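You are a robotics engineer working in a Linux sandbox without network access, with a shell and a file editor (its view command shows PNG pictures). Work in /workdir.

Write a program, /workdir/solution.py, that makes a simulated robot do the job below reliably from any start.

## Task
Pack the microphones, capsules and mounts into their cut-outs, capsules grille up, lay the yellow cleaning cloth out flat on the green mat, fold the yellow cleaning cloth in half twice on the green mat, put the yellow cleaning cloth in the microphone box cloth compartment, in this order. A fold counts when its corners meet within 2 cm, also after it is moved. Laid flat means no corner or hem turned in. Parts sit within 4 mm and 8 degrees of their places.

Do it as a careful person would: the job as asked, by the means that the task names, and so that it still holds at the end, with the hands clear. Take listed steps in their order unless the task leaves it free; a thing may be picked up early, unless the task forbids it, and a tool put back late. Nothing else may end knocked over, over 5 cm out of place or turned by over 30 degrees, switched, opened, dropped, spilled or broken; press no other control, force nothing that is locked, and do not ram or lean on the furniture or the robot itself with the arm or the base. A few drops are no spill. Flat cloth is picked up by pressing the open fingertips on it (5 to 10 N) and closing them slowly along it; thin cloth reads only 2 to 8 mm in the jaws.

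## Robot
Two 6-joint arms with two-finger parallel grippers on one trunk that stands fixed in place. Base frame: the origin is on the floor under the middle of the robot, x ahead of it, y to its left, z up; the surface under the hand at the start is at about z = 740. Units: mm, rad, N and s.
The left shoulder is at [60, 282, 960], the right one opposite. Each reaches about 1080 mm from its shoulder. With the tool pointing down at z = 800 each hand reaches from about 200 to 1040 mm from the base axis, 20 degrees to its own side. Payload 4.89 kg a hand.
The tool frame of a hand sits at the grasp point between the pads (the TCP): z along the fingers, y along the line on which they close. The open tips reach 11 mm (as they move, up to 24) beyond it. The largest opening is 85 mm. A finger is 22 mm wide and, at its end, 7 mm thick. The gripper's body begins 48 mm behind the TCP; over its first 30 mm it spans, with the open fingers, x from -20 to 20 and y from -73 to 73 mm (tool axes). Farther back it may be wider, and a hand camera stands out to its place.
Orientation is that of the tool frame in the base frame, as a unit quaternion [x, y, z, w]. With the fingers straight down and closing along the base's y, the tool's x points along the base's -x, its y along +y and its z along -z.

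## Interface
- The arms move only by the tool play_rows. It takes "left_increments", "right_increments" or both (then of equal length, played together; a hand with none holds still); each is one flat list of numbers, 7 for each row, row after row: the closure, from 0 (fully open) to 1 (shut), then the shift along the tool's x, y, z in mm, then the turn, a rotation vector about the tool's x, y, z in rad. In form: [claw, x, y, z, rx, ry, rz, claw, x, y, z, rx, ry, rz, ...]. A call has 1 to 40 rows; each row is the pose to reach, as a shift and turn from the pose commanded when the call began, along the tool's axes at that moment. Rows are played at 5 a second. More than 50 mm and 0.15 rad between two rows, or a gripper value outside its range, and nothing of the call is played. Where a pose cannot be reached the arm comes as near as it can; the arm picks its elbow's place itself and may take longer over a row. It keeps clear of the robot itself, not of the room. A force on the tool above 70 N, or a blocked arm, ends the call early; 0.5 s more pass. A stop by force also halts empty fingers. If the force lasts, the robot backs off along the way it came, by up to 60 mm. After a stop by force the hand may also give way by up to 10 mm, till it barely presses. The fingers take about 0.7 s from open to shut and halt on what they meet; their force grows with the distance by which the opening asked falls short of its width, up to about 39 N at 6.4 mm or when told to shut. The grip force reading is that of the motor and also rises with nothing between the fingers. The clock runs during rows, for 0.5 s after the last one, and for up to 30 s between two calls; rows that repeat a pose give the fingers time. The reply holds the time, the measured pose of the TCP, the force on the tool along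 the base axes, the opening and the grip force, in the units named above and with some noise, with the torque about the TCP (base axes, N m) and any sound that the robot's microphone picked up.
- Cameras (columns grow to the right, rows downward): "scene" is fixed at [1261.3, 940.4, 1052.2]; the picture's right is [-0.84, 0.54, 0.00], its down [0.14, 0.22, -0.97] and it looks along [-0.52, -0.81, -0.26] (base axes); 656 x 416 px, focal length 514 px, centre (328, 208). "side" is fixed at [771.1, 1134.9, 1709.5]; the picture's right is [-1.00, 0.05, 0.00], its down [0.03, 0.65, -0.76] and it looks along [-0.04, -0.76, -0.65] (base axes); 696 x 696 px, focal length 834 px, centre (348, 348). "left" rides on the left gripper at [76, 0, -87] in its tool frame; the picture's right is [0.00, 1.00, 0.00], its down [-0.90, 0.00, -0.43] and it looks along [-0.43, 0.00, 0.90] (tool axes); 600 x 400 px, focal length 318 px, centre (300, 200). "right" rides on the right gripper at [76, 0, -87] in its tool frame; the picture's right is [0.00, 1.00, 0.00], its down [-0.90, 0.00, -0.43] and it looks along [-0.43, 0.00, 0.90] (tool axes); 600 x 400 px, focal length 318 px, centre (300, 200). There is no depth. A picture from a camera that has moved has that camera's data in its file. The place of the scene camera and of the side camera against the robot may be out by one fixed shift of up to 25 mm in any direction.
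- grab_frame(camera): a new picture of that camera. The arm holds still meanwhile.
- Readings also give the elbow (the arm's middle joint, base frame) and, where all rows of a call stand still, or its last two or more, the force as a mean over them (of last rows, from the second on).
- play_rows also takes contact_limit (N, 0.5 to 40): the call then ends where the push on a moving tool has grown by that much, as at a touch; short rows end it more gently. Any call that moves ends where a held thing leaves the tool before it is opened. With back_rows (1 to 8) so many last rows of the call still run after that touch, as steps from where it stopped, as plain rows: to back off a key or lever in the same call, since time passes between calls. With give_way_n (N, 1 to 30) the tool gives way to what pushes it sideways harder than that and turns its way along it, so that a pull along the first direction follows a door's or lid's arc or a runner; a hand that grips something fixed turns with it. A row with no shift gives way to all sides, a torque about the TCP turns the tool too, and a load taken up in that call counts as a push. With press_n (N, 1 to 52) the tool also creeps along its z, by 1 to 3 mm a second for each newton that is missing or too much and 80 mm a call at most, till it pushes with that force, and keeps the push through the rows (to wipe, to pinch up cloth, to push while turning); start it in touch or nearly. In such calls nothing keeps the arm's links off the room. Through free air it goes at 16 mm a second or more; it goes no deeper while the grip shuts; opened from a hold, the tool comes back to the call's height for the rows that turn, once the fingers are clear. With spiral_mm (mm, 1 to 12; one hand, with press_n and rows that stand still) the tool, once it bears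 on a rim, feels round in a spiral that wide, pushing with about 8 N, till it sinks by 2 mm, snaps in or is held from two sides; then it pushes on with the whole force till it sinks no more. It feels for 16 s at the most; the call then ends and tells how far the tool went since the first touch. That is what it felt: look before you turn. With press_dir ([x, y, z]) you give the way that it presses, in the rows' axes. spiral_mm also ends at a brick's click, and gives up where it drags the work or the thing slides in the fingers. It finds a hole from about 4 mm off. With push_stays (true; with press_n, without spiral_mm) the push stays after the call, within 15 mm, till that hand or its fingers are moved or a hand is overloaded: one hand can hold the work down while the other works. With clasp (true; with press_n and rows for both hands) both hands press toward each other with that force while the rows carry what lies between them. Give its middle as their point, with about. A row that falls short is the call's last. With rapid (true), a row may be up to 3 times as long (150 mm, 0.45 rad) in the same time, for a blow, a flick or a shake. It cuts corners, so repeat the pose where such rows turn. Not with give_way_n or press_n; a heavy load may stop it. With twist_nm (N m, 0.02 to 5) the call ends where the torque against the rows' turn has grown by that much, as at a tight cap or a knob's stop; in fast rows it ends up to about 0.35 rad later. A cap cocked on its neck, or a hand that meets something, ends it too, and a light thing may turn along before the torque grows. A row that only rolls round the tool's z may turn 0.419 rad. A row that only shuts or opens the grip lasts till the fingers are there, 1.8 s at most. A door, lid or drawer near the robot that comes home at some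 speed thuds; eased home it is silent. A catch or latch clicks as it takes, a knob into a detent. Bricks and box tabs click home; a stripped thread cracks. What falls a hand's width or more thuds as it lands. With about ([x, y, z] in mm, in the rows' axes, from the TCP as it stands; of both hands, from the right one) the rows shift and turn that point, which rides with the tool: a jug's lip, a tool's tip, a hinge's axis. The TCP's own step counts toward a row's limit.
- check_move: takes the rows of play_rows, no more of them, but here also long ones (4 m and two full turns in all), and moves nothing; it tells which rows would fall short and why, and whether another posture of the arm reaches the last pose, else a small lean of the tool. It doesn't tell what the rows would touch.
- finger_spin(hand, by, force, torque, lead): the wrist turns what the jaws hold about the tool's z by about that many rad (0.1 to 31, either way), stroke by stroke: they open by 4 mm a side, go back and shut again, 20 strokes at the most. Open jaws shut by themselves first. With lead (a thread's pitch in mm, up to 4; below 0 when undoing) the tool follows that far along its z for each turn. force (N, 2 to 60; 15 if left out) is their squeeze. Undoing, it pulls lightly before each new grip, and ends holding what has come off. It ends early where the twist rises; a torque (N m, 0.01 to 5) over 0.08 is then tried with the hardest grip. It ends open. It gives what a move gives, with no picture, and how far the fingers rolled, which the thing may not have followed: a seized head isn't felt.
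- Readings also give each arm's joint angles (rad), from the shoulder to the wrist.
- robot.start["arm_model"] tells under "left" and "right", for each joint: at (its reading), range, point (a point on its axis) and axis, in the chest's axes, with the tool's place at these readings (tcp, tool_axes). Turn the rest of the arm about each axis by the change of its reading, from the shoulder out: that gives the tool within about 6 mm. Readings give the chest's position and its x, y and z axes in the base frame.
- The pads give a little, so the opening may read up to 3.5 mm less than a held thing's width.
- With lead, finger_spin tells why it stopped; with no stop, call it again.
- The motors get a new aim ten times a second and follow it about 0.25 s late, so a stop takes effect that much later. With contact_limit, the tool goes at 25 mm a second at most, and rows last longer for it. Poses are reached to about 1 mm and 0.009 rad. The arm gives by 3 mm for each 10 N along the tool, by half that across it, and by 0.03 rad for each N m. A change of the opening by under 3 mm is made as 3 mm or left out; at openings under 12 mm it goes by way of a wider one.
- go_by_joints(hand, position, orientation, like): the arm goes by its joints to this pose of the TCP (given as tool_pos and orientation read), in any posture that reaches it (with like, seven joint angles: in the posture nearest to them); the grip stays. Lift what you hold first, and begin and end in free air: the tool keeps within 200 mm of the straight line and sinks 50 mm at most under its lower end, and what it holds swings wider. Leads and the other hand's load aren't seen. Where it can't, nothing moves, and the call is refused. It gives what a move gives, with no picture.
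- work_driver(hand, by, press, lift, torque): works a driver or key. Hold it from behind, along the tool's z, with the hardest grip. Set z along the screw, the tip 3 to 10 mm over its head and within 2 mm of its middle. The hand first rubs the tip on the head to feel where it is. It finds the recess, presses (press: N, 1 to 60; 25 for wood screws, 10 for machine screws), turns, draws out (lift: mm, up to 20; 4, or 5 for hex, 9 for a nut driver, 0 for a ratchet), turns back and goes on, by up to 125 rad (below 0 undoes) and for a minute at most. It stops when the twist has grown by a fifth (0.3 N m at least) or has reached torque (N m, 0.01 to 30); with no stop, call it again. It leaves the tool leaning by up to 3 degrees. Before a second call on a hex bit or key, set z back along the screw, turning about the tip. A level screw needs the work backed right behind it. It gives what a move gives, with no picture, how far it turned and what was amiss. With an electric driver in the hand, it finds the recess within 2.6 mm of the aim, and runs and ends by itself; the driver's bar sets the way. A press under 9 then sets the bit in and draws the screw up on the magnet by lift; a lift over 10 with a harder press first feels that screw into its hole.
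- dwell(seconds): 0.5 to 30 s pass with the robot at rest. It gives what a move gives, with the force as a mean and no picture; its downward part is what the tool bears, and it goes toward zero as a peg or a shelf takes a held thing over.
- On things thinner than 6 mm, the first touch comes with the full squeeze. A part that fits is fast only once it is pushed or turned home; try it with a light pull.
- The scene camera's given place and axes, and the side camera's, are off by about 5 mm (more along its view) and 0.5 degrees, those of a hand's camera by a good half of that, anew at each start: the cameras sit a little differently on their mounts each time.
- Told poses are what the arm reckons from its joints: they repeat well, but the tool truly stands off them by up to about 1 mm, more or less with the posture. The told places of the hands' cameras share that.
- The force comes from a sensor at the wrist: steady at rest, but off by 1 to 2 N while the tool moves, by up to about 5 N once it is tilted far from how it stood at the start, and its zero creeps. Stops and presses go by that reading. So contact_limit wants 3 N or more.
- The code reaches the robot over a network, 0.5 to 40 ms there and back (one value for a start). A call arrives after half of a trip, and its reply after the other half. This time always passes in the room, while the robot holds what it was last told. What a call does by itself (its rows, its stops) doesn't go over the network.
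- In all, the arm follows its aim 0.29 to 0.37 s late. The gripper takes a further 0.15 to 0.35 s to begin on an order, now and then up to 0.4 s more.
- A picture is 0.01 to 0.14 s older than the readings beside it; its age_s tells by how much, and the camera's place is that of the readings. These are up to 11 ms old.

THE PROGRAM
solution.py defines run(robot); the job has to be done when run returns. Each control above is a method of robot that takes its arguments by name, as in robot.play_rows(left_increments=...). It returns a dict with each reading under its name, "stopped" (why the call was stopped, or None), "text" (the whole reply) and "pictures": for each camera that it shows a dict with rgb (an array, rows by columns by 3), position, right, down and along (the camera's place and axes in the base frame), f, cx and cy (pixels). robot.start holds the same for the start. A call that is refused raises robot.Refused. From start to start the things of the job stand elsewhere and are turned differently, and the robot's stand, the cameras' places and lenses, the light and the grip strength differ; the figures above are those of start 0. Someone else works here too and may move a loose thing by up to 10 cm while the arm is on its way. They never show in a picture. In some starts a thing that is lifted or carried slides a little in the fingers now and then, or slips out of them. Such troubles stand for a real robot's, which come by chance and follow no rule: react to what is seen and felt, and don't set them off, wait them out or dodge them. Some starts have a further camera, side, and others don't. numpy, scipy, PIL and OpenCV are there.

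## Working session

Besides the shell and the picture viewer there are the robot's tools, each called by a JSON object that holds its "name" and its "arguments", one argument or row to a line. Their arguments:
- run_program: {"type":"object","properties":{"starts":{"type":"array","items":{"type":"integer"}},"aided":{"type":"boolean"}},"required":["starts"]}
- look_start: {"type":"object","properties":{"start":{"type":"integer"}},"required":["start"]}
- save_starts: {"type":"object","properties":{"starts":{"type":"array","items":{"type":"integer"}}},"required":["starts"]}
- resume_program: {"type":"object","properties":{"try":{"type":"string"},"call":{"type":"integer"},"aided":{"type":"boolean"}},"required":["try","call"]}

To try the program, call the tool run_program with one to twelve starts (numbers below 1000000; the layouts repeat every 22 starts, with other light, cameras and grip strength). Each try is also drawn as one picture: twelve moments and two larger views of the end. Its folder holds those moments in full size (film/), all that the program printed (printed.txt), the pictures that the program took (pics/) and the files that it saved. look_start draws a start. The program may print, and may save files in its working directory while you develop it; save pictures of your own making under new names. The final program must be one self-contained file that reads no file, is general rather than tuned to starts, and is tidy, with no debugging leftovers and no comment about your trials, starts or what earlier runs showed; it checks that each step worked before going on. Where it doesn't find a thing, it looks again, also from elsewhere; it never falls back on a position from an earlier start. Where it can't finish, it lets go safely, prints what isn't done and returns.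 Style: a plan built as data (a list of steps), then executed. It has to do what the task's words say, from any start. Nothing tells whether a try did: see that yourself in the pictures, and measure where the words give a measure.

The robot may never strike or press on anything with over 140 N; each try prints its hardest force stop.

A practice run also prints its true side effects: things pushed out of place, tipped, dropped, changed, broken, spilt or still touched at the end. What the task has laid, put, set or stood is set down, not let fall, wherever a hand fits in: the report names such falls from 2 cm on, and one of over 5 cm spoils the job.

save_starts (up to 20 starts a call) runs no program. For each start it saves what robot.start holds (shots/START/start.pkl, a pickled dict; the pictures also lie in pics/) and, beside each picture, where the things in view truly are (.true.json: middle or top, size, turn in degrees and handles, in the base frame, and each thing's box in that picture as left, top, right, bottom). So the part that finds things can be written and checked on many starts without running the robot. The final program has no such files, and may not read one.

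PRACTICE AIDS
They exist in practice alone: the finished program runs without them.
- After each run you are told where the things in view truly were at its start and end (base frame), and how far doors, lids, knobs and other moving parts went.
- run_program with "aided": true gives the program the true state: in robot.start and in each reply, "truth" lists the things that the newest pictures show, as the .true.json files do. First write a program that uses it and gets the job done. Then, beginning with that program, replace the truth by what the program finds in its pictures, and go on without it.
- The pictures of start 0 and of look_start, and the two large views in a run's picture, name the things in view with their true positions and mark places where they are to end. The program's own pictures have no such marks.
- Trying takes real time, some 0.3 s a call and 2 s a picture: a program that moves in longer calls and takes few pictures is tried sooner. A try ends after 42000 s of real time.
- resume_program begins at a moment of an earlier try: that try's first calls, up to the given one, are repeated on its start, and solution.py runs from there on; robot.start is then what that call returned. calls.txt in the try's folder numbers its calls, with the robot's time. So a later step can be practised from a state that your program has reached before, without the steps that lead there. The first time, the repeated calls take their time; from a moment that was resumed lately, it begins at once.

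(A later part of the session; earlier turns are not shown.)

```bash
cd /workdir; cat fin/d_cloth.py fin/e_scene.py fin/dev.py
```

```text
# ---------------------------------------------------------------- the mat and the cloth

MAT_HALF = (185.0, 200.0)         # the mat's x points away from the robot, its y to the left
SIDE = 292.0                      # of the square cloth


def find_mat(picture, around):
    """Pose of the mat and the share of its edge that the picture confirms."""
    def pattern(x, y):
        beyond = np.maximum(abs(x) - MAT_HALF[0], abs(y) - MAT_HALF[1])
        return [(beyond < 0) - 3.0 * ((beyond > 0) & (beyond < 30)), -3.0 * (beyond < 0)]

    pose = match(picture, around, 250, 0.0, ("green", "wood"), pattern, 0.2)
    if pose is None:
        return None, 0.0
    outline = np.array(rectangle((0, 0), MAT_HALF, 10, 20, (0, 0), "red"))
    fits = [fit_outline([picture], outline, pose + [0, 0, yaw], (12, 6, 3))[:2] for yaw in (0, np.pi / 2)]
    pose, share = max(fits, key=lambda fit: fit[1])
    return pose + [0, 0, np.pi * (heading(pose[2]) @ at(pose, 0) < 0)], share


def find_front_edge(picture, mat):
    """The mat's x at which the table ends before it, or None."""
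    x, y = np.meshgrid(-MAT_HALF[0] - 5 - np.arange(150.0), np.arange(-MAT_HALF[1], MAT_HALF[1], 3.0))
    pixels = project(picture, placed(mat, np.dstack([x, y, 0 * x])))
    rgb = sample(picture["rgb"].astype(np.float32), pixels)
    rows = (in_sight(picture, pixels) & (rgb[..., 1] - rgb[..., 2] < 0.19 * rgb.sum(2)))[:, :60].all(1)
    if rows.sum() < 15:
        return None
    profile = np.median(rgb[rows], axis=0)
    change = np.linalg.norm(profile[4:] - profile[:-4], axis=1)
    first = np.argmax(change > 0.5 * change.max())
    return x[0, 2 + first + change[first:first + 6].argmax()] if change.max() > 30 else None


def yellow_area(picture, around, half=450.0, height=1.0):
    """The outline of the largest yellow area as points 1 mm apart, and whether all of it is in sight."""
    chart = Chart(picture, np.r_[around[:2], 0.0], half, height, half / 450.0)
    found = blobs(ndimage.binary_opening(chart.shows("yellow"), iterations=2), 1500)
    ground = chart.shows("green", "wood")
    if not found or not ground.any():
        return None, False
    red, green, blue = np.moveaxis(chart.hue, 2, 0)
    pale = chart.seen & (green - blue > np.median((green - blue)[ground]) + 0.05) & (red - green < 0.8 * (green - blue))
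    yellow = np.any(found, axis=0)
    mask = blobs(ndimage.binary_closing(pale & ndimage.binary_dilation(yellow, iterations=40), iterations=2) | yellow, 1)[0]
    contour = max(cv2.findContours(mask.astype(np.uint8), cv2.RETR_EXTERNAL, cv2.CHAIN_APPROX_NONE)[0], key=len)
    points = chart.point(ndimage.gaussian_filter1d(contour[::-1, 0].astype(float), 1.0, axis=0, mode="wrap"))
    way = np.r_[0, np.cumsum(np.linalg.norm(np.diff(points, axis=0), axis=1))]
    points = np.stack([np.interp(np.arange(way[-1]), way, axis) for axis in points.T], 1)
    return points, not (mask & ~ndimage.binary_erosion(chart.seen, iterations=3)).any()


def bare_table(picture, mat, box):
    """A chart round the mat, and its cells on which nothing but the box stands."""
    chart = Chart(picture, mat, 760.0, 0.0, 2.0)
    wood, light, warmth = chart.shows("wood"), chart.rgb.sum(2), cv2.blur(chart.hue[..., 0] - chart.hue[..., 2], (3, 3))
    beside = wood & (clearance(chart.points, box, BOX_HALF) < 100)
    bare = wood & (light > 0.5 * np.median(light[beside])) & (warmth > 0.7 * np.median(warmth[beside]))
    bare |= clearance(chart.points, mat, MAT_HALF) < 8
    solid = placed(box, [(x * BOX_HALF[0], y * BOX_HALF[1], z) for x in (-1, 1) for y in (-1, 1) for z in (0, RIM + 8)])
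    hull = cv2.convexHull(chart.cell(on_level(picture, project(picture, solid), TABLE)).round().astype(np.int32))
    hidden = cv2.fillConvexPoly(np.zeros(bare.shape, np.uint8), hull, 1)
    return chart, bare & ~chart.shows("yellow") | ndimage.binary_dilation(hidden, iterations=4)


Corner = namedtuple("Corner", "point out angle gap hems lengths")


def straight_run(points):
    """A point on, the direction of and the length of the straight line with which these points begin."""
    best = None
    for count in range(20, len(points), 4):
        part = points[5:count]
        middle = part.mean(0)
        along = np.linalg.svd(part - middle, full_matrices=False)[2][0]
        if best and abs((part - middle) @ np.cross(UP, along)).max() > 1.5 + 0.012 * count:
            break
        if count <= 40:
            line = middle, along * np.sign(along @ (part[-1] - part[0]))
        best = (*line, float(count))
    return best


def corners_of(outline):
    """The outline's tips; `gap` tells by how much a tip falls short of the point where its two sides meet."""
    before, after = np.roll(outline, 16, 0) - outline, np.roll(outline, -16, 0) - outline
    bend = np.pi - np.arctan2(np.cross(after, before)[:, 2], (after * before).sum(1)) % (2 * np.pi)
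    corners = []
    for index in np.flatnonzero((bend > 0.6) & (bend == ndimage.maximum_filter1d(bend, 25, mode="wrap"))):
        ahead = np.roll(outline, -index, 0)
        (first, one, long_one), (second, other, long_other) = (straight_run(way[:330]) for way in (ahead, ahead[::-1]))
        meet = first + one * np.cross(second - first, other)[2] / max(np.cross(one, other)[2], 0.2)
        out = unit(np.cross(other - one, UP)) * -1.0
        gap = (meet - ahead[0]) @ out
        point = meet if np.linalg.norm(meet - ahead[0]) < 5 else ahead[0]
        corners.append(Corner(point, out, np.arccos(np.clip(one @ other, -1, 1)), gap, (one, other), (long_one, long_other)))
    return corners


def edge_point(path, distance, sense):
    """The first point of the outline, walked in this sense, that lies so far from its beginning, as a tip that is no corner."""
    index = int(np.argmax(np.linalg.norm(path - path[0], axis=1) > distance))
    along = sense * unit(path[(index + 15) % len(path)] - path[index - 15])
    return Corner(path[index], np.cross(along, UP), np.pi, 0.0, (along, -along), (0.0, 0.0))


def trueness(corner):
    """From 0 to 1: how much the tip looks like a corner of the cloth itself."""
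    square = np.exp(-((corner.angle - np.pi / 2) / 0.3) ** 2)
    sharp = np.exp(-(max(corner.gap - 2.0, 0.0) / 3.0) ** 2)
    return square * sharp * np.sqrt(np.minimum(corner.lengths, 80).sum() / 160)


def area_of(outline):
    return abs(np.cross(outline - outline[0], np.roll(outline, 1, 0) - outline[0])[:, 2].sum()) / 2


def quadrangle(outline, mat):
    """Corners where the sides of an open or folded cloth meet: near right, far right, far left and near left."""
    flat = within(mat, outline)[:, :2]
    rough = cv2.boxPoints(cv2.minAreaRect(np.float32(flat)))
    rough = rough[np.argsort([angle_of(point - rough.mean(0)) for point in rough])]
    lines = []
    for start, end in zip(np.roll(rough, 1, 0), rough):
        length = np.linalg.norm(end - start)
        along, off = ((flat - start) @ axis for axis in (unit(end - start), unit(end - start)[::-1] * [-1, 1]))
        near = flat[(abs(along - length / 2) < length / 2 - 15) & (abs(off) < 45)]
        dx, dy, x, y = cv2.fitLine(np.float32(near if len(near) > 10 else [start, end]), cv2.DIST_HUBER, 1.5, 0.01, 0.01).ravel()
        lines.append(np.cross([x, y, 1.0], [x + dx, y + dy, 1.0]))
    meets = np.cross(lines, np.roll(lines, -1, 0))
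    points = placed(mat, np.c_[meets[:, :2] / meets[:, 2:], np.zeros(4)])
    corners = []
    for point, *others in zip(points, np.roll(points, -1, 0), np.roll(points, 1, 0)):
        hems = [unit(other - point) for other in others]
        out = -unit(hems[0] + hems[1])
        corners.append(Corner(point, out, np.arccos(hems[0] @ hems[1]), -((outline - point) @ out).max(),
                              hems, [np.linalg.norm(other - point) for other in others]))
    return corners


# ---------------------------------------------------------------- looking

HOVER = 78.0                      # the open fingertips over the table, for a close look into the box


def must(stopped):
    if stopped:
        raise Halt(stopped)


class Scene:
    """Takes the hands' cameras round, and keeps where the box, the mat and the cloth were last seen."""

    def __init__(self, robot):
        self.rig = Rig(robot)
        self.arms = self.rig.arms
        self.errors = {}
        self.packed = set()
        self.box = self.mat = self.edge = self.cloth = self.last_outline = None

    def on_mat(self, x, y, z=0.0):
        return placed(self.mat, [x, y, z])

    def rest_pose(self, hand):
        base = self.arms[hand].base
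        return at(base + [340.0, -0.1 * base[1], 0.0], TABLE + 300), tool_down(0.0), FULL_OPEN

    def go(self, hand, tip, axes, opening=FULL_OPEN):
        """Through free air to this pose, while the other hand goes to rest."""
        def move(names):
            ways = {}
            for name in names:
                arm, goal = self.arms[name], (tip, axes, opening) if name == hand else self.rest_pose(name)
                if name == hand or np.linalg.norm(goal[0] - arm.tip) > 10:
                    ways[name] = [(at(arm.tip, max(min(goal[0][2], TABLE + 110), arm.tip[2])),), goal]
            return ways and self.rig.move(hold=2, **ways)

        if self.rig.gap({}) < 50:
            self.rig.move(**{name: [(arm.tip + 70 * unit(at(arm.tip - self.arms[other_than(name)].tip, 0)) + 30 * UP,)]
                             for name, arm in self.arms.items()})
        for order in ([HANDS], [[other_than(hand)], [hand]], [[hand], [other_than(hand)]]):
            if not any(map(move, order)):
                self.arms[hand].sync(self.rig.reply)
                return
        raise Halt(f"the {hand} hand is held up on its way")

    def picture(self, hand):
        picture = dict(self.rig.picture(hand), opening=self.arms[hand].opening)
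        return remounted(picture, self.errors.get(hand, np.zeros(6)))

    def look(self, hand, target, height, yaw=None):
        """A picture from so high over the table, with the target in the middle of the free view."""
        arm = self.arms[hand]
        bearing = arm.bearing(at(target, 0))
        views = []
        for lean, lower in itertools.product(np.arange(-0.3, 0.61, 0.03), (0, 40, 80, 120, 200)):
            axes = turn(np.cross(heading(bearing), UP) * lean) @ tool_down(bearing if yaw is None else yaw, -0.1)
            ray = axes @ unit([-0.215, 0.0, 1.0])
            tip = at(target, TABLE) + ray * max(height - lower, 200) / ray[2] - axes @ CAMERA
            views.append((abs(lean) + lower / 250 + 9 * (not arm.reaches(tip, axes, 8.0)), tip, axes))
        _, tip, axes = min(views, key=lambda view: view[0])
        self.go(hand, tip, axes)
        return self.picture(hand)

    def scan(self):
        """Pictures of the table from high up near the robot, one after the other."""
        for hand, yaw, lean in [("left", -0.4, 0.15), ("right", 0.3, 0.15), ("left", 0.4, 0.15),
                                ("right", -0.4, 0.15), ("left", -1.2, -0.2), ("left", 1.2, -0.2)]:
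            self.go(hand, at(self.arms[hand].base * [1, 0.55, 1] + [440.0, 0, 0], TABLE + 430), tool_down(yaw, lean))
            yield self.picture(hand)

    def nearer_hand(self, point):
        return min(HANDS, key=lambda hand: np.linalg.norm(point[:2] - self.arms[hand].base[:2]) - 120 * (hand == "left"))

    def locate_box(self):
        for picture in self.scan():
            rough = find_box(picture, [650, 0], 600)
            if rough is None:
                continue
            near = self.look(self.nearer_hand(rough), rough, 400)
            rough = find_box(near, rough, 150)
            if rough is not None:
                box, share, _ = fit_outline([near], box_outline(self.packed), rough, (8, 4, 2))
                log("box", box, share)
                if share > 0.5:
                    self.box = box
                    return self.calibrate(self.nearer_hand(box))
        raise Halt("the box is not to be seen")

    def calibrate(self, hand):
        """Finds, once, how the hand's camera truly sits, from views of the box with the hand turned and shifted."""
        if hand in self.errors:
            return
        arm, spot = self.arms[hand], placed(self.box, [0, -70, HOVER])
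        ahead = heading(arm.bearing(spot))
        while arm.posture(spot, tool_down(0.0))[0] > arm.LONGEST - 25:
            spot = spot - 10 * ahead
        aside, pictures = 80 * np.cross(UP, ahead), []
        for shift, yaw in [(0, -1.7), (aside + 60 * UP, 0), (0, 0), (60 * UP - aside, 0), (0, 1.7)]:
            self.go(hand, spot + shift, tool_down(angle_of(ahead) + yaw))
            pictures.append(self.picture(hand))
        box, share, error = fit_outline(pictures, box_outline(self.packed), self.box, (14, 7, 3, 2), True)
        log("calib", hand, box[:2], np.degrees(box[2]).round(2), round(share, 2), error[:3], np.degrees(error[3:]).round(2).tolist())
        if share < 0.62:
            raise Halt("the views of the box do not agree")
        self.box, self.errors[hand] = box, error

    def track_box(self, picture):
        """Updates the box's pose; False if the picture does not show it where it was."""
        box, share, _ = fit_outline([picture], box_outline(self.packed), self.box, (5, 3, 2))
        log("track", (box - self.box)[:2], np.degrees(box[2] - self.box[2]).round(2), round(share, 2))
        if share > 0.4:
            self.box = box
        return share > 0.4

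    def inspect(self, attempt=0):
        """A picture of the whole box; each further attempt looks from elsewhere."""
        for _ in range(3):
            hand = min(self.errors, key=lambda name: np.linalg.norm(self.arms[name].base[:2] - self.box[:2]))
            bearing = self.arms[hand].bearing(at(self.box, 0))
            yaw = bearing + wrap(self.box[2] - bearing, np.pi) + (0.0, 1.2, -1.2)[attempt % 3]
            picture = self.look(hand, self.box, 340 + 60 * (attempt % 2), yaw)
            if self.track_box(picture):
                return picture
            self.locate_box()
        raise Halt("the box is not where it seemed to be")

    def locate_mat(self):
        if "left" not in self.errors:
            self.inspect()
            self.calibrate("left")
        for picture in self.scan():
            chart = Chart(picture, np.array([650.0, 0, 0]), 700.0, 0.0, 5.0)
            for green in blobs(chart.shows("green"), 400)[:1]:
                around = chart.points[green].mean(0)
                mat, share = find_mat(self.look("left", around, 560), around)
                log("mat", mat, share)
                if share > 0.45:
                    self.mat = mat
                    return
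        raise Halt("the mat is not to be seen")

    def locate_edge(self):
        for y, quarter in ((-50, 1), (60, 1), (-100, -1), (0, 2)):
            self.edge = find_front_edge(self.look("left", self.on_mat(-60, y), 360, self.mat[2] + quarter * np.pi / 2), self.mat)
            log("edge", self.edge)
            if self.edge is not None:
                return
        raise Halt("the table's edge is not to be seen")

    def see_cloth(self, height=540.0, level=1.0, swing=0.0):
        """The outline of the whole cloth, whose edge lies at this level, seen from so high above."""
        around = self.on_mat(0, 100) if self.cloth is None else self.cloth
        elsewhere = itertools.cycle([self.on_mat(0, 300), self.on_mat(200, 0), self.on_mat(-100, -200), at(self.box, TABLE)])
        for attempt in range(9):
            yaw = self.mat[2] + swing + (0.0, 0.7, -0.5)[attempt % 3]
            picture = self.look("left", around - height / 22 * heading(yaw), min(height + 35 * attempt, 680), yaw)
            outline, whole = yellow_area(picture, around, height=level)
            if outline is None:
                around, height = next(elsewhere), max(height, 540.0)
                continue
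            self.cloth = (outline.min(0) + outline.max(0)) / 2
            if whole and np.linalg.norm(self.cloth - around) < 120:
                self.last_outline = outline
                return outline
            around = self.cloth
        raise Halt("the cloth is not to be seen")


import pickle, time, traceback
np.set_printoptions(precision=1, suppress=True, linewidth=200, legacy='1.25')
_LOG = open("log.txt", "w")
def log(*a):
    print(*a, file=_LOG, flush=True)
class DevRobot:
    def __init__(s, robot):
        s.r = robot; s.start = dict(robot.start); s.start.setdefault('arm_model', {'left': {'point': [[60, 420, 0]]}, 'right': {'point': [[60, -420, 0]]}}); s.Refused = robot.Refused; s.n = 0; s.truth = robot.start.get("truth"); s.t = 0; s.last = robot.start; s.calls = 0
    def __getattr__(s, name):
        f = getattr(s.r, name)
        def g(**kw):
            r = f(**kw); s.calls += 1
            if r.get("truth"): s.truth = r["truth"]
            if "time" in r:
                rows = max([len(v) // 7 for k, v in kw.items() if k.endswith("_increments")] or [0])
                if r["time"] - s.t < rows / 5 and not r["stopped"]: log("EARLY", r["text"].replace("\n", " | ")[:1500])
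                s.t = r["time"]; s.last = r
                hs = [h for h in HANDS if h + "_increments" in kw]
                log(f"  #{s.calls} t={s.t} n={max([len(kw[h+'_increments'])//7 for h in hs] or [0])}", *[f"{h[0]} {r[h+'_tool_pos']} F{r[h+'_force']} o{r[h+'_opening']} g{r[h+'_grip_force']}" for h in hs], *([r["stopped"][:150]] if r["stopped"] else []), *[f"{k}: {v}" for k, v in r.items() if "sound" in k or "short" in k or "heard" in k])
            if name == "grab_frame":
                s.n += 1
                p = r["pictures"][kw["camera"]]
                d = {k: v for k, v in p.items() if k != "rgb"}
                d.update(png=cv2.imencode(".png", p["rgb"])[1], truth=r.get("truth"), reading={k: v for k, v in s.last.items() if k not in ("pictures", "text", "truth")}, call=s.calls)
                pickle.dump(d, open(f"p{s.n:03d}_{kw['camera']}.pkl", "wb"))
                c = s.thing("yellow cleaning cloth")
                log(f"  #{s.calls} pic p{s.n:03d} {kw['camera']}", *([np.array(c[0]["own_corners"]).astype(int).tolist(), c[0]["lies_open"], c[0]["top_z"]] if c and r.get("truth") else []))
            return r
        return g
    def thing(s, name):
        return [x for x in (s.truth or []) if x["name"] == name]
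WALL = [1e9]
def truth(scene):
    T=scene.rig.robot.thing('yellow cleaning cloth')
    return (within(scene.mat,np.array(T[0]['own_corners'],float)),T[0]['lies_open'],T[0]['top_z']-740) if T else (np.zeros((4,3)),0,0)
def stage(scene,name,outline=None):
    c,o,z=truth(scene)
    d=dict(name=name,pic=scene.rig.robot.n,t=scene.rig.robot.t,true=c.round().tolist(),open=o,top=z,spread=float(np.linalg.norm(c[:,None,:2]-c[:,:2],axis=2).max().round()),spread3=float(np.linalg.norm(c[:,None]-c,axis=2).max().round()))
    if outline is not None:
        q=quadrangle(outline,scene.mat); d.update(area=round(area_of(outline)/292**2,3),quad=[within(scene.mat,k.point)[:2].round().tolist() for k in q],gaps=[round(k.gap,1) for k in q])
    log('STAGE',d)
_see=Scene.see_cloth
def see(scene,height=540.,*a):
    if height>500 and scene.rig.robot.t>WALL[0]: raise KeyboardInterrupt
    o=_see(scene,height,*a); stage(scene,{540:'look',360:'fold1',300:'fold2'}[int(height)],o); return o
Scene.see_cloth=see
_cs=Folder.check_stowed
def cs(f):
    try: _cs(f)
    finally: stage(f.scene,'stowed')
Folder.check_stowed=cs
def peek(f,name,cam='scene'):
    f.rig.picture(cam); c,o,z=truth(f.scene); log('PEEK',name,f.rig.robot.n,c.round().tolist(),'sp',np.linalg.norm(c[:,None]-c,axis=2).max().round(),[within(f.scene.mat,a.tip).round().tolist() for a in f.arms.values()],[f.rig.read(h,'opening') for h in HANDS])
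_fo=Folder.follow
def fo(f,ways,step):
    if step==23.: peek(f,'gripped','left')
    r=_fo(f,ways,step)
    if step==23.: peek(f,'laid','left')
    return r
Folder.follow=fo
_run=run
def main(robot): _run(robot)
def run(robot):
    try: main(DevRobot(robot))
    except KeyboardInterrupt: print('out of time')
    except Exception as e: log(traceback.format_exc()); print('EXC',repr(e)[:100])
```

```bash
cd /workdir; cat fin/f_pack.py fin/j_plan.py
```

```text
# ---------------------------------------------------------------- packing

GRIP_HEIGHT = {"microphone": 8.0, "capsule": 13.0, "mount": 15.5}     # fingertips over the part's underside
GRIP_WIDTH = {"microphone": 20.0, "capsule": 21.0, "mount": 12.0}
CARRY = 46.0                      # a carried part's underside over the table
PROBES = [(0, 0), (1, 0), (-1, 0), (0, 1), (0, -1), (1, 1), (-1, -1), (1, -1), (-1, 1), (2, 0), (-2, 0), (0, 2), (0, -2)]


class Packer:
    """Moves the parts into their cut-outs, and the box over the table."""

    def __init__(self, scene):
        self.scene, self.rig, self.arms = scene, scene.rig, scene.arms
        self.home = None

    def cut_out(self, kind, index):
        x, y, yaw = CUT_OUTS[kind][index]
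        return np.r_[placed(self.scene.box, [x, y, 0])[:2], self.scene.box[2] + yaw]

    def finger_room(self, part, yaw, others):
        """The gap that is left beside the fingers when they touch the part."""
        box, width = self.scene.box, GRIP_WIDTH[part.kind] / 2 + 7.0
        corners = placed(np.r_[part.pose[:2], yaw], [(x, y, 0) for x in (-11, 0, 11) for y in (-width, width)])
        gaps = [clearance(corners, other.pose, np.divide(SIZES[other.kind][:2], 2)).min() for other in others]
        if part.level + GRIP_HEIGHT[part.kind] < RIM + 2:
            x, y, _ = within(box, corners).T
            walls = abs(clearance(corners, box, np.add(INNER_HALF, 3))) - 3
            gaps += [walls.min(), np.where(abs(x) < INNER_HALF[0], abs(y - DIVIDER) - 3, np.inf).min()]
        return min(gaps, default=np.inf)

    def plan_grasp(self, part, goal, others):
        """Hand, tool yaw at the part, tool yaw at the goal, and lean. A microphone keeps the way that its head points."""
        if part.kind == "capsule":
            pairs = [(yaw, yaw + more) for yaw in np.radians(np.arange(0, 360, 15)) for more in (0.0, 0.5, -0.5, 1.0, -1.0)]
        else:
            pairs = [(part.pose[2] + first, goal[2] + second) for first in (0, np.pi) for second in (0, np.pi)]
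        tips, choices = (at(part.pose, TABLE + 16), at(goal, TABLE + 16)), []
        for (hand, arm), yaws in itertools.product(self.arms.items(), pairs):
            for lean in sorted(np.arange(-0.5, 0.51, 0.05), key=abs):
                if all(arm.reaches(tip + UP * rise, tool_down(yaw, lean), 6.0) for tip, yaw in zip(tips, yaws) for rise in (0, 60)):
                    rolls = [arm.posture(tip, tool_down(yaw, lean))[1] for tip, yaw in zip(tips, yaws)]
                    cost = (6 * abs(lean) + 0.5 * abs(rolls[1] - rolls[0]) + 0.1 * np.abs(rolls).sum()
                            + 0.8 * (hand not in self.scene.errors) + 0.1 * (hand == "right")
                            + 0.5 * max(0.0, 8.0 - self.finger_room(part, yaws[0], others))
                            + 5.0 * (part.kind == "microphone" and np.cos(yaws[1] - yaws[0]) < 0))
                    choices.append((cost, hand, *yaws, lean))
                    break
        if not choices:
            raise Halt(f"the {part.kind} is out of reach")
        return min(choices)[1:]

    def seated(self, picture, kind, index):
        """Whether the picture shows the part's top just where it is when the part sits in this cut-out."""
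        goal = self.cut_out(kind, index)
        pose, share, _ = fit_outline([picture], top_outline(kind, FLOOR), goal, (4, 3, 2))
        marks = {"microphone": [(x, 0) for x in range(-40, 41, 10)], "mount": [(0, 0), (2, 0), (-2, 0)],
                 "capsule": [9.6 * heading(angle)[:2] for angle in np.arange(12) * np.pi / 6]}[kind]
        top = project(picture, placed(pose, [[(*mark, FLOOR + SIZES[kind][2]) for mark in marks]]))
        foam = project(picture, placed(self.scene.box, [[(x, -103.5, FOAM) for x in range(-100, 101, 10)]]))
        red = picture["rgb"][..., 0].astype(np.float32)
        glow = np.median(sample(red, top)) / np.median(sample(red, foam)[in_sight(picture, foam)])
        log("seated?", kind, index, (pose - goal)[:2], round(share, 2), round(glow, 2))
        ends_blurred = kind == "microphone" and picture["position"][2] > TABLE + 260
        return np.linalg.norm((pose - goal)[:2]) < 2.5 and (share > 0.55 or ends_blurred) and glow > 1.3

    def pack(self, kind, index):
        for attempt in range(8):
            if (kind, index) in self.scene.packed:
                return
            parts = find_parts(self.scene.inspect(attempt), self.scene.box)
            goal = self.cut_out(kind, index)
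            taken = [self.cut_out(kind, other) for name, other in self.scene.packed if name == kind]
            loose = [part for part in parts if part.kind == kind
                     and all(np.linalg.norm(part.pose[:2] - pose[:2]) > 8 for pose in taken)]
            if loose:
                part = min(loose, key=lambda part: np.linalg.norm(part.pose[:2] - goal[:2]))
                if self.transfer(part, index, [other for other in parts if other is not part]):
                    self.scene.packed.add((kind, index))
                    return
        raise Halt(f"the {kind} did not go into its cut-out")

    def check(self):
        """Looks whether all parts still sit in their cut-outs; those that don't count as unpacked again."""
        doubtful = set(self.scene.packed)
        for attempt in range(4):
            picture = self.scene.inspect(attempt)
            doubtful = {place for place in doubtful if not self.seated(picture, *place)}
            if not doubtful:
                return
        self.scene.packed -= doubtful
        raise Halt("a part has left its cut-out")

    def transfer(self, part, index, others):
        """One try at bringing the part into its cut-out; tells whether it sits there."""
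        kind, scene, rig = part.kind, self.scene, self.rig
        for _ in range(3):
            hand, yaw, last_yaw, lean = self.plan_grasp(part, self.cut_out(kind, index), others)
            scene.calibrate(hand)
            scene.go(hand, at(part.pose, TABLE + HOVER + part.level - FLOOR), tool_down(yaw, lean))
            picture = scene.picture(hand)
            if not scene.track_box(picture):
                return False
            if np.linalg.norm(part.pose[:2] - self.cut_out(kind, index)[:2]) < 6 and self.seated(picture, kind, index):
                return True
            near = [seen for seen in find_parts(picture, scene.box)
                    if seen.kind == kind and np.linalg.norm(seen.pose[:2] - part.pose[:2]) < 15]
            if not near:
                return False
            part, twist = near[0], 0.0 if kind == "capsule" else wrap(near[0].pose[2] - part.pose[2], np.pi)
            if abs(twist) < 0.15:
                break
        arm, yaw, last_yaw = self.arms[hand], yaw + twist, last_yaw - scene.box[2]
        opening = GRIP_WIDTH[kind] + np.clip(2 * self.finger_room(part, yaw, others) - 4, 6, 16)
        tip, axes = at(part.pose, TABLE + part.level + GRIP_HEIGHT[kind] + 11 * abs(np.sin(lean))), tool_down(yaw, lean)
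        log("grasp", kind, hand, np.degrees([yaw, twist, lean]), opening, within(scene.box, tip))
        if not self.grasp(hand, tip, axes, opening, GRIP_WIDTH[kind]):
            return False
        ahead, grip = heading(yaw) @ (arm.tip - at(part.pose, 0)), arm.tip[2] - TABLE - part.level
        over = at(self.cut_out(kind, index), TABLE + CARRY + grip)
        stopped = rig.move(step=22, hold=2, **{hand: [(at(arm.tip, over[2]),), (over, tool_down(last_yaw + scene.box[2], lean))]})
        if rig.read(hand, "opening") < GRIP_WIDTH[kind] - 5:
            log("lost it")
            self.let_go(hand, 30.0)
            return False
        if not stopped and scene.track_box(scene.picture(hand)):
            last_yaw += scene.box[2]
            goal = at(self.cut_out(kind, index), TABLE + FLOOR + grip) + ahead * heading(last_yaw)
            if self.insert(hand, goal, tool_down(last_yaw, lean), max(0.0, FOAM - FLOOR + 0.5 - GRIP_HEIGHT[kind])):
                self.let_go(hand, GRIP_WIDTH[kind] + 9)
                scene.go(hand, at(goal, TABLE + HOVER), arm.axes)
                picture = scene.picture(hand)
                return scene.track_box(picture) and self.seated(picture, kind, index)
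        log("put back")
        if not rig.move(step=22, **{hand: [(at(arm.tip, over[2]),), (at(tip, over[2]), axes)]}):
            rig.move(step=3, options={"contact_limit": 4}, **{hand: [(tip,)]})
        self.let_go(hand, opening)
        return False

    def grasp(self, hand, tip, axes, opening, width):
        """Comes down from above and shuts the fingers; True if they then hold a thing of this width."""
        rig, arm = self.rig, self.arms[hand]
        must(rig.move(step=8, hold=1, **{hand: [(tip + UP * 29, axes, opening)]}))
        arm.sync(rig.reply)
        if not rig.move(hold=1, options={"contact_limit": 5}, **{hand: [(tip, axes)]}):
            rig.move(**{hand: [(None, None, 0.0)]})
            arm.sync(rig.reply)
            if abs(rig.read(hand, "opening") - width) < 4:
                return True
        self.let_go(hand, opening)
        return False

    def insert(self, hand, tip, axes, shy):
        """Lowers the held part into its cut-out, feeling round for it; tells whether it went in."""
        arm, depth = self.arms[hand], FOAM - FLOOR
        self.rig.move(step=10, hold=2, options={"contact_limit": 5}, **{hand: [(tip + UP * (depth + 4), axes)]})
        arm.sync(self.rig.reply)
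        for x, y in PROBES:
            goal = tip + 0.9 * (x * unit(at(axes[:, 0], 0)) + y * axes[:, 1])
            if x or y:
                self.rig.move(hold=1, **{hand: [(arm.tip + UP * 2.5,), (at(goal, arm.tip[2] + 2.5), axes)]})
            self.rig.move(step=1.2, options={"contact_limit": 3.5}, **{hand: [(at(goal, arm.tip[2] - 0.5), axes), (goal + UP * shy,)]})
            log("probe", x, y, np.array(self.rig.read(hand, "tool_pos")) + TIP * axes[:, 2] - tip, self.rig.read(hand, "ft_torque"))
            if arm.tip[2] - tip[2] < depth - 3.5:
                return True
        return False

    def let_go(self, hand, opening):
        arm = self.arms[hand]
        self.rig.move(**{hand: [(None, None, opening)]})
        self.rig.move(step=15, **{hand: [(at(arm.tip, max(arm.tip[2], TABLE + 55)),)]})

    # ------------------------------------------------------------ moving the box

    def parking(self):
        """The nearest pose for the box, over bare table, that leaves the mat free and the compartment within reach."""
        scene, bare = self.scene, False
        for y in (-500, -230):
            chart, seen = bare_table(scene.look("right", scene.on_mat(100, y), 520, scene.mat[2] + np.pi / 2), scene.mat, scene.box)
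            bare = bare | seen
        solid = ndimage.binary_opening(~bare, np.ones((2, 1))) | ndimage.binary_opening(~bare, np.ones((1, 2)))
        room = np.float32(chart.scale * ndimage.distance_transform_edt(~ndimage.binary_propagation(solid, mask=~bare)))
        rim = np.array(rectangle((0, 0), BOX_HALF, 0, 25, (0, 0), "red"))[:, :3] * [1, 1, 0]
        shifts = np.array([scene.on_mat(x, y) - scene.on_mat(0, 0) for x in range(-300, 451, 15) for y in range(-330, 100, 8)])

        def swept(points, twist, share=1.0):
            return placed(scene.box + [0, 0, twist], points) + share * shifts[:, None]

        def crowding(rims, margin):
            return 20 * np.maximum(margin - sample(room, chart.cell(rims)), 0).sum(1)

        choices = []
        for twist in np.radians(np.arange(-90, 91, 5)):
            turning = [placed(scene.box + [0, 0, share * twist], rim) for share in (0.25, 0.5, 0.75, 1.0)]
            cost = (np.linalg.norm(shifts, axis=1) + 200 * abs(twist) + crowding(turning, 7).sum()
                    + sum(crowding(swept(rim, twist, share), margin) for share, margin in ((0.33, 9), (0.67, 14), (1.0, 14))))
            x, y, _ = np.moveaxis(within(scene.mat, swept(rim, twist)), 2, 0)
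            cost += 10 * np.maximum(np.minimum(y + 238, 250 - x), 0).max(1)
            middle = swept([[0, COMPARTMENT, 0]], twist)[:, 0, :2]
            cost += 3 * sum(np.maximum(np.linalg.norm(middle - self.arms[hand].base[:2], axis=1) - reach, 0)
                            for hand, reach in zip(HANDS, (740, 820)))
            choices.append((cost.min(), *shifts[cost.argmin(), :2], twist))
        log("parking", within(scene.mat, at(scene.box + min(choices)[1:], 0))[:2], np.array(min(choices)) * [1, 1, 1, 57.3])
        return scene.box + min(choices)[1:]

    def slide_box(self, goal, tolerance, turn_first):
        """Slides the box by its divider to this pose; it is turned on the spot, before or after that."""
        scene = self.scene

        def pose(box):
            return placed(box, [0, DIVIDER, FOAM + 2.5 + 11 * abs(np.sin(lean))]), tool_down(box[2] + side, lean)

        for attempt in range(6):
            scene.inspect(attempt)
            goal = np.r_[goal[:2], scene.box[2] + wrap(goal[2] - scene.box[2])]
            log("box miss", np.linalg.norm((goal - scene.box)[:2]), np.degrees(goal[2] - scene.box[2]))
            if np.linalg.norm((goal - scene.box)[:2]) + 150 * abs(goal[2] - scene.box[2]) < tolerance:
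                return
            between = np.r_[scene.box[:2], goal[2]] if turn_first else np.r_[goal[:2], scene.box[2]]
            path, choices = np.r_[np.linspace(scene.box, between, 4), np.linspace(between, goal, 4)[1:]], []
            for (hand, arm), side, lean in itertools.product(self.arms.items(), (0, np.pi), np.arange(-0.5, 0.51, 0.05)):
                poses = [pose(box) for box in path]
                rolls = np.array([arm.posture(*each)[1] for each in poses])
                if np.ptp(rolls) < 2.5 and all(arm.reaches(tip + UP * rise, axes, 6) for tip, axes in poses for rise in (0, 55)):
                    choices.append((6 * abs(lean) + 0.1 * abs(rolls).max() + 0.8 * (hand not in scene.errors), hand, side, lean))
            if not choices:
                break
            _, hand, side, lean = min(choices)
            tip, axes = pose(scene.box)
            scene.go(hand, at(tip, TABLE + HOVER), axes)
            if hand in scene.errors and not scene.track_box(scene.picture(hand)):
                continue
            if self.grasp(hand, *pose(scene.box), 24.0, 4.5):
                self.rig.move(step=12, hold=1, **{hand: [pose(box) for box in path[1:]]})
                scene.box = goal
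                self.let_go(hand, 24.0)
        raise Halt("the box does not come to its place")

    def park_box(self):
        self.scene.inspect()
        if self.home is None:
            self.home = self.scene.box
        self.slide_box(self.parking(), 15.0, True)

    def return_box(self):
        if self.home is not None:
            self.slide_box(self.home, 8.0, False)


# ---------------------------------------------------------------- the plan

MOST_FAILURES = 14
Step = namedtuple("Step", "name action back_to", defaults=[None])       # after a failure, work goes on at `back_to` or here


def make_plan(scene, packer, flattener, folder):
    packing = [Step(f"pack {kind} {number}", partial(packer.pack, kind, index))
               for kind in ("microphone", "capsule", "mount") for number, index in ((1, 1), (2, 0))]
    flatten = "lay the cloth out flat"
    return [
        Step("find the box", scene.locate_box),
        *packing,
        Step("check the packed parts", packer.check, packing[0].name),
        Step("find the mat", scene.locate_mat),
        Step("slide the box off the mat", packer.park_box),
        Step("find the table's edge", scene.locate_edge),
        Step(flatten, flattener.flatten),
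        Step("fold the cloth in half", folder.fold_once, flatten),
        Step("fold it in half again", folder.fold_again, flatten),
        Step("put it in its compartment", folder.stow, flatten),
    ]


def execute(plan, failures, recover):
    """Does the steps in their order, going back where one fails; returns those that are left undone."""
    names, index = [step.name for step in plan], 0
    for _ in range(MOST_FAILURES):
        try:
            while index < len(plan):
                log("STEP", plan[index].name)
                plan[index].action()
                index += 1
            break
        except failures as reason:
            print(f"{names[index]}: {reason}")
            log("FAILED", names[index], reason)
            index = names.index(plan[index].back_to or names[index])
            recover()
    return names[index:]


def run(robot):
    scene = Scene(robot)
    packer, flattener, folder = Packer(scene), Flattener(scene), Folder(scene)

    def let_go():
        if scene.edge is None:
            for hand in HANDS:
                packer.let_go(hand, max(scene.arms[hand].opening, 36.0))
        else:
            folder.set_down()

    tidying = [Step("slide the box back", packer.return_box),
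               Step("clear the hands", lambda: scene.go("left", *scene.rest_pose("left")))]
    undone = [name for plan in (make_plan(scene, packer, flattener, folder), tidying)
              for name in execute(plan, (Halt, robot.Refused), let_go)]
    print("Not done: " + "; ".join(undone) if undone else "All steps are done.")
```

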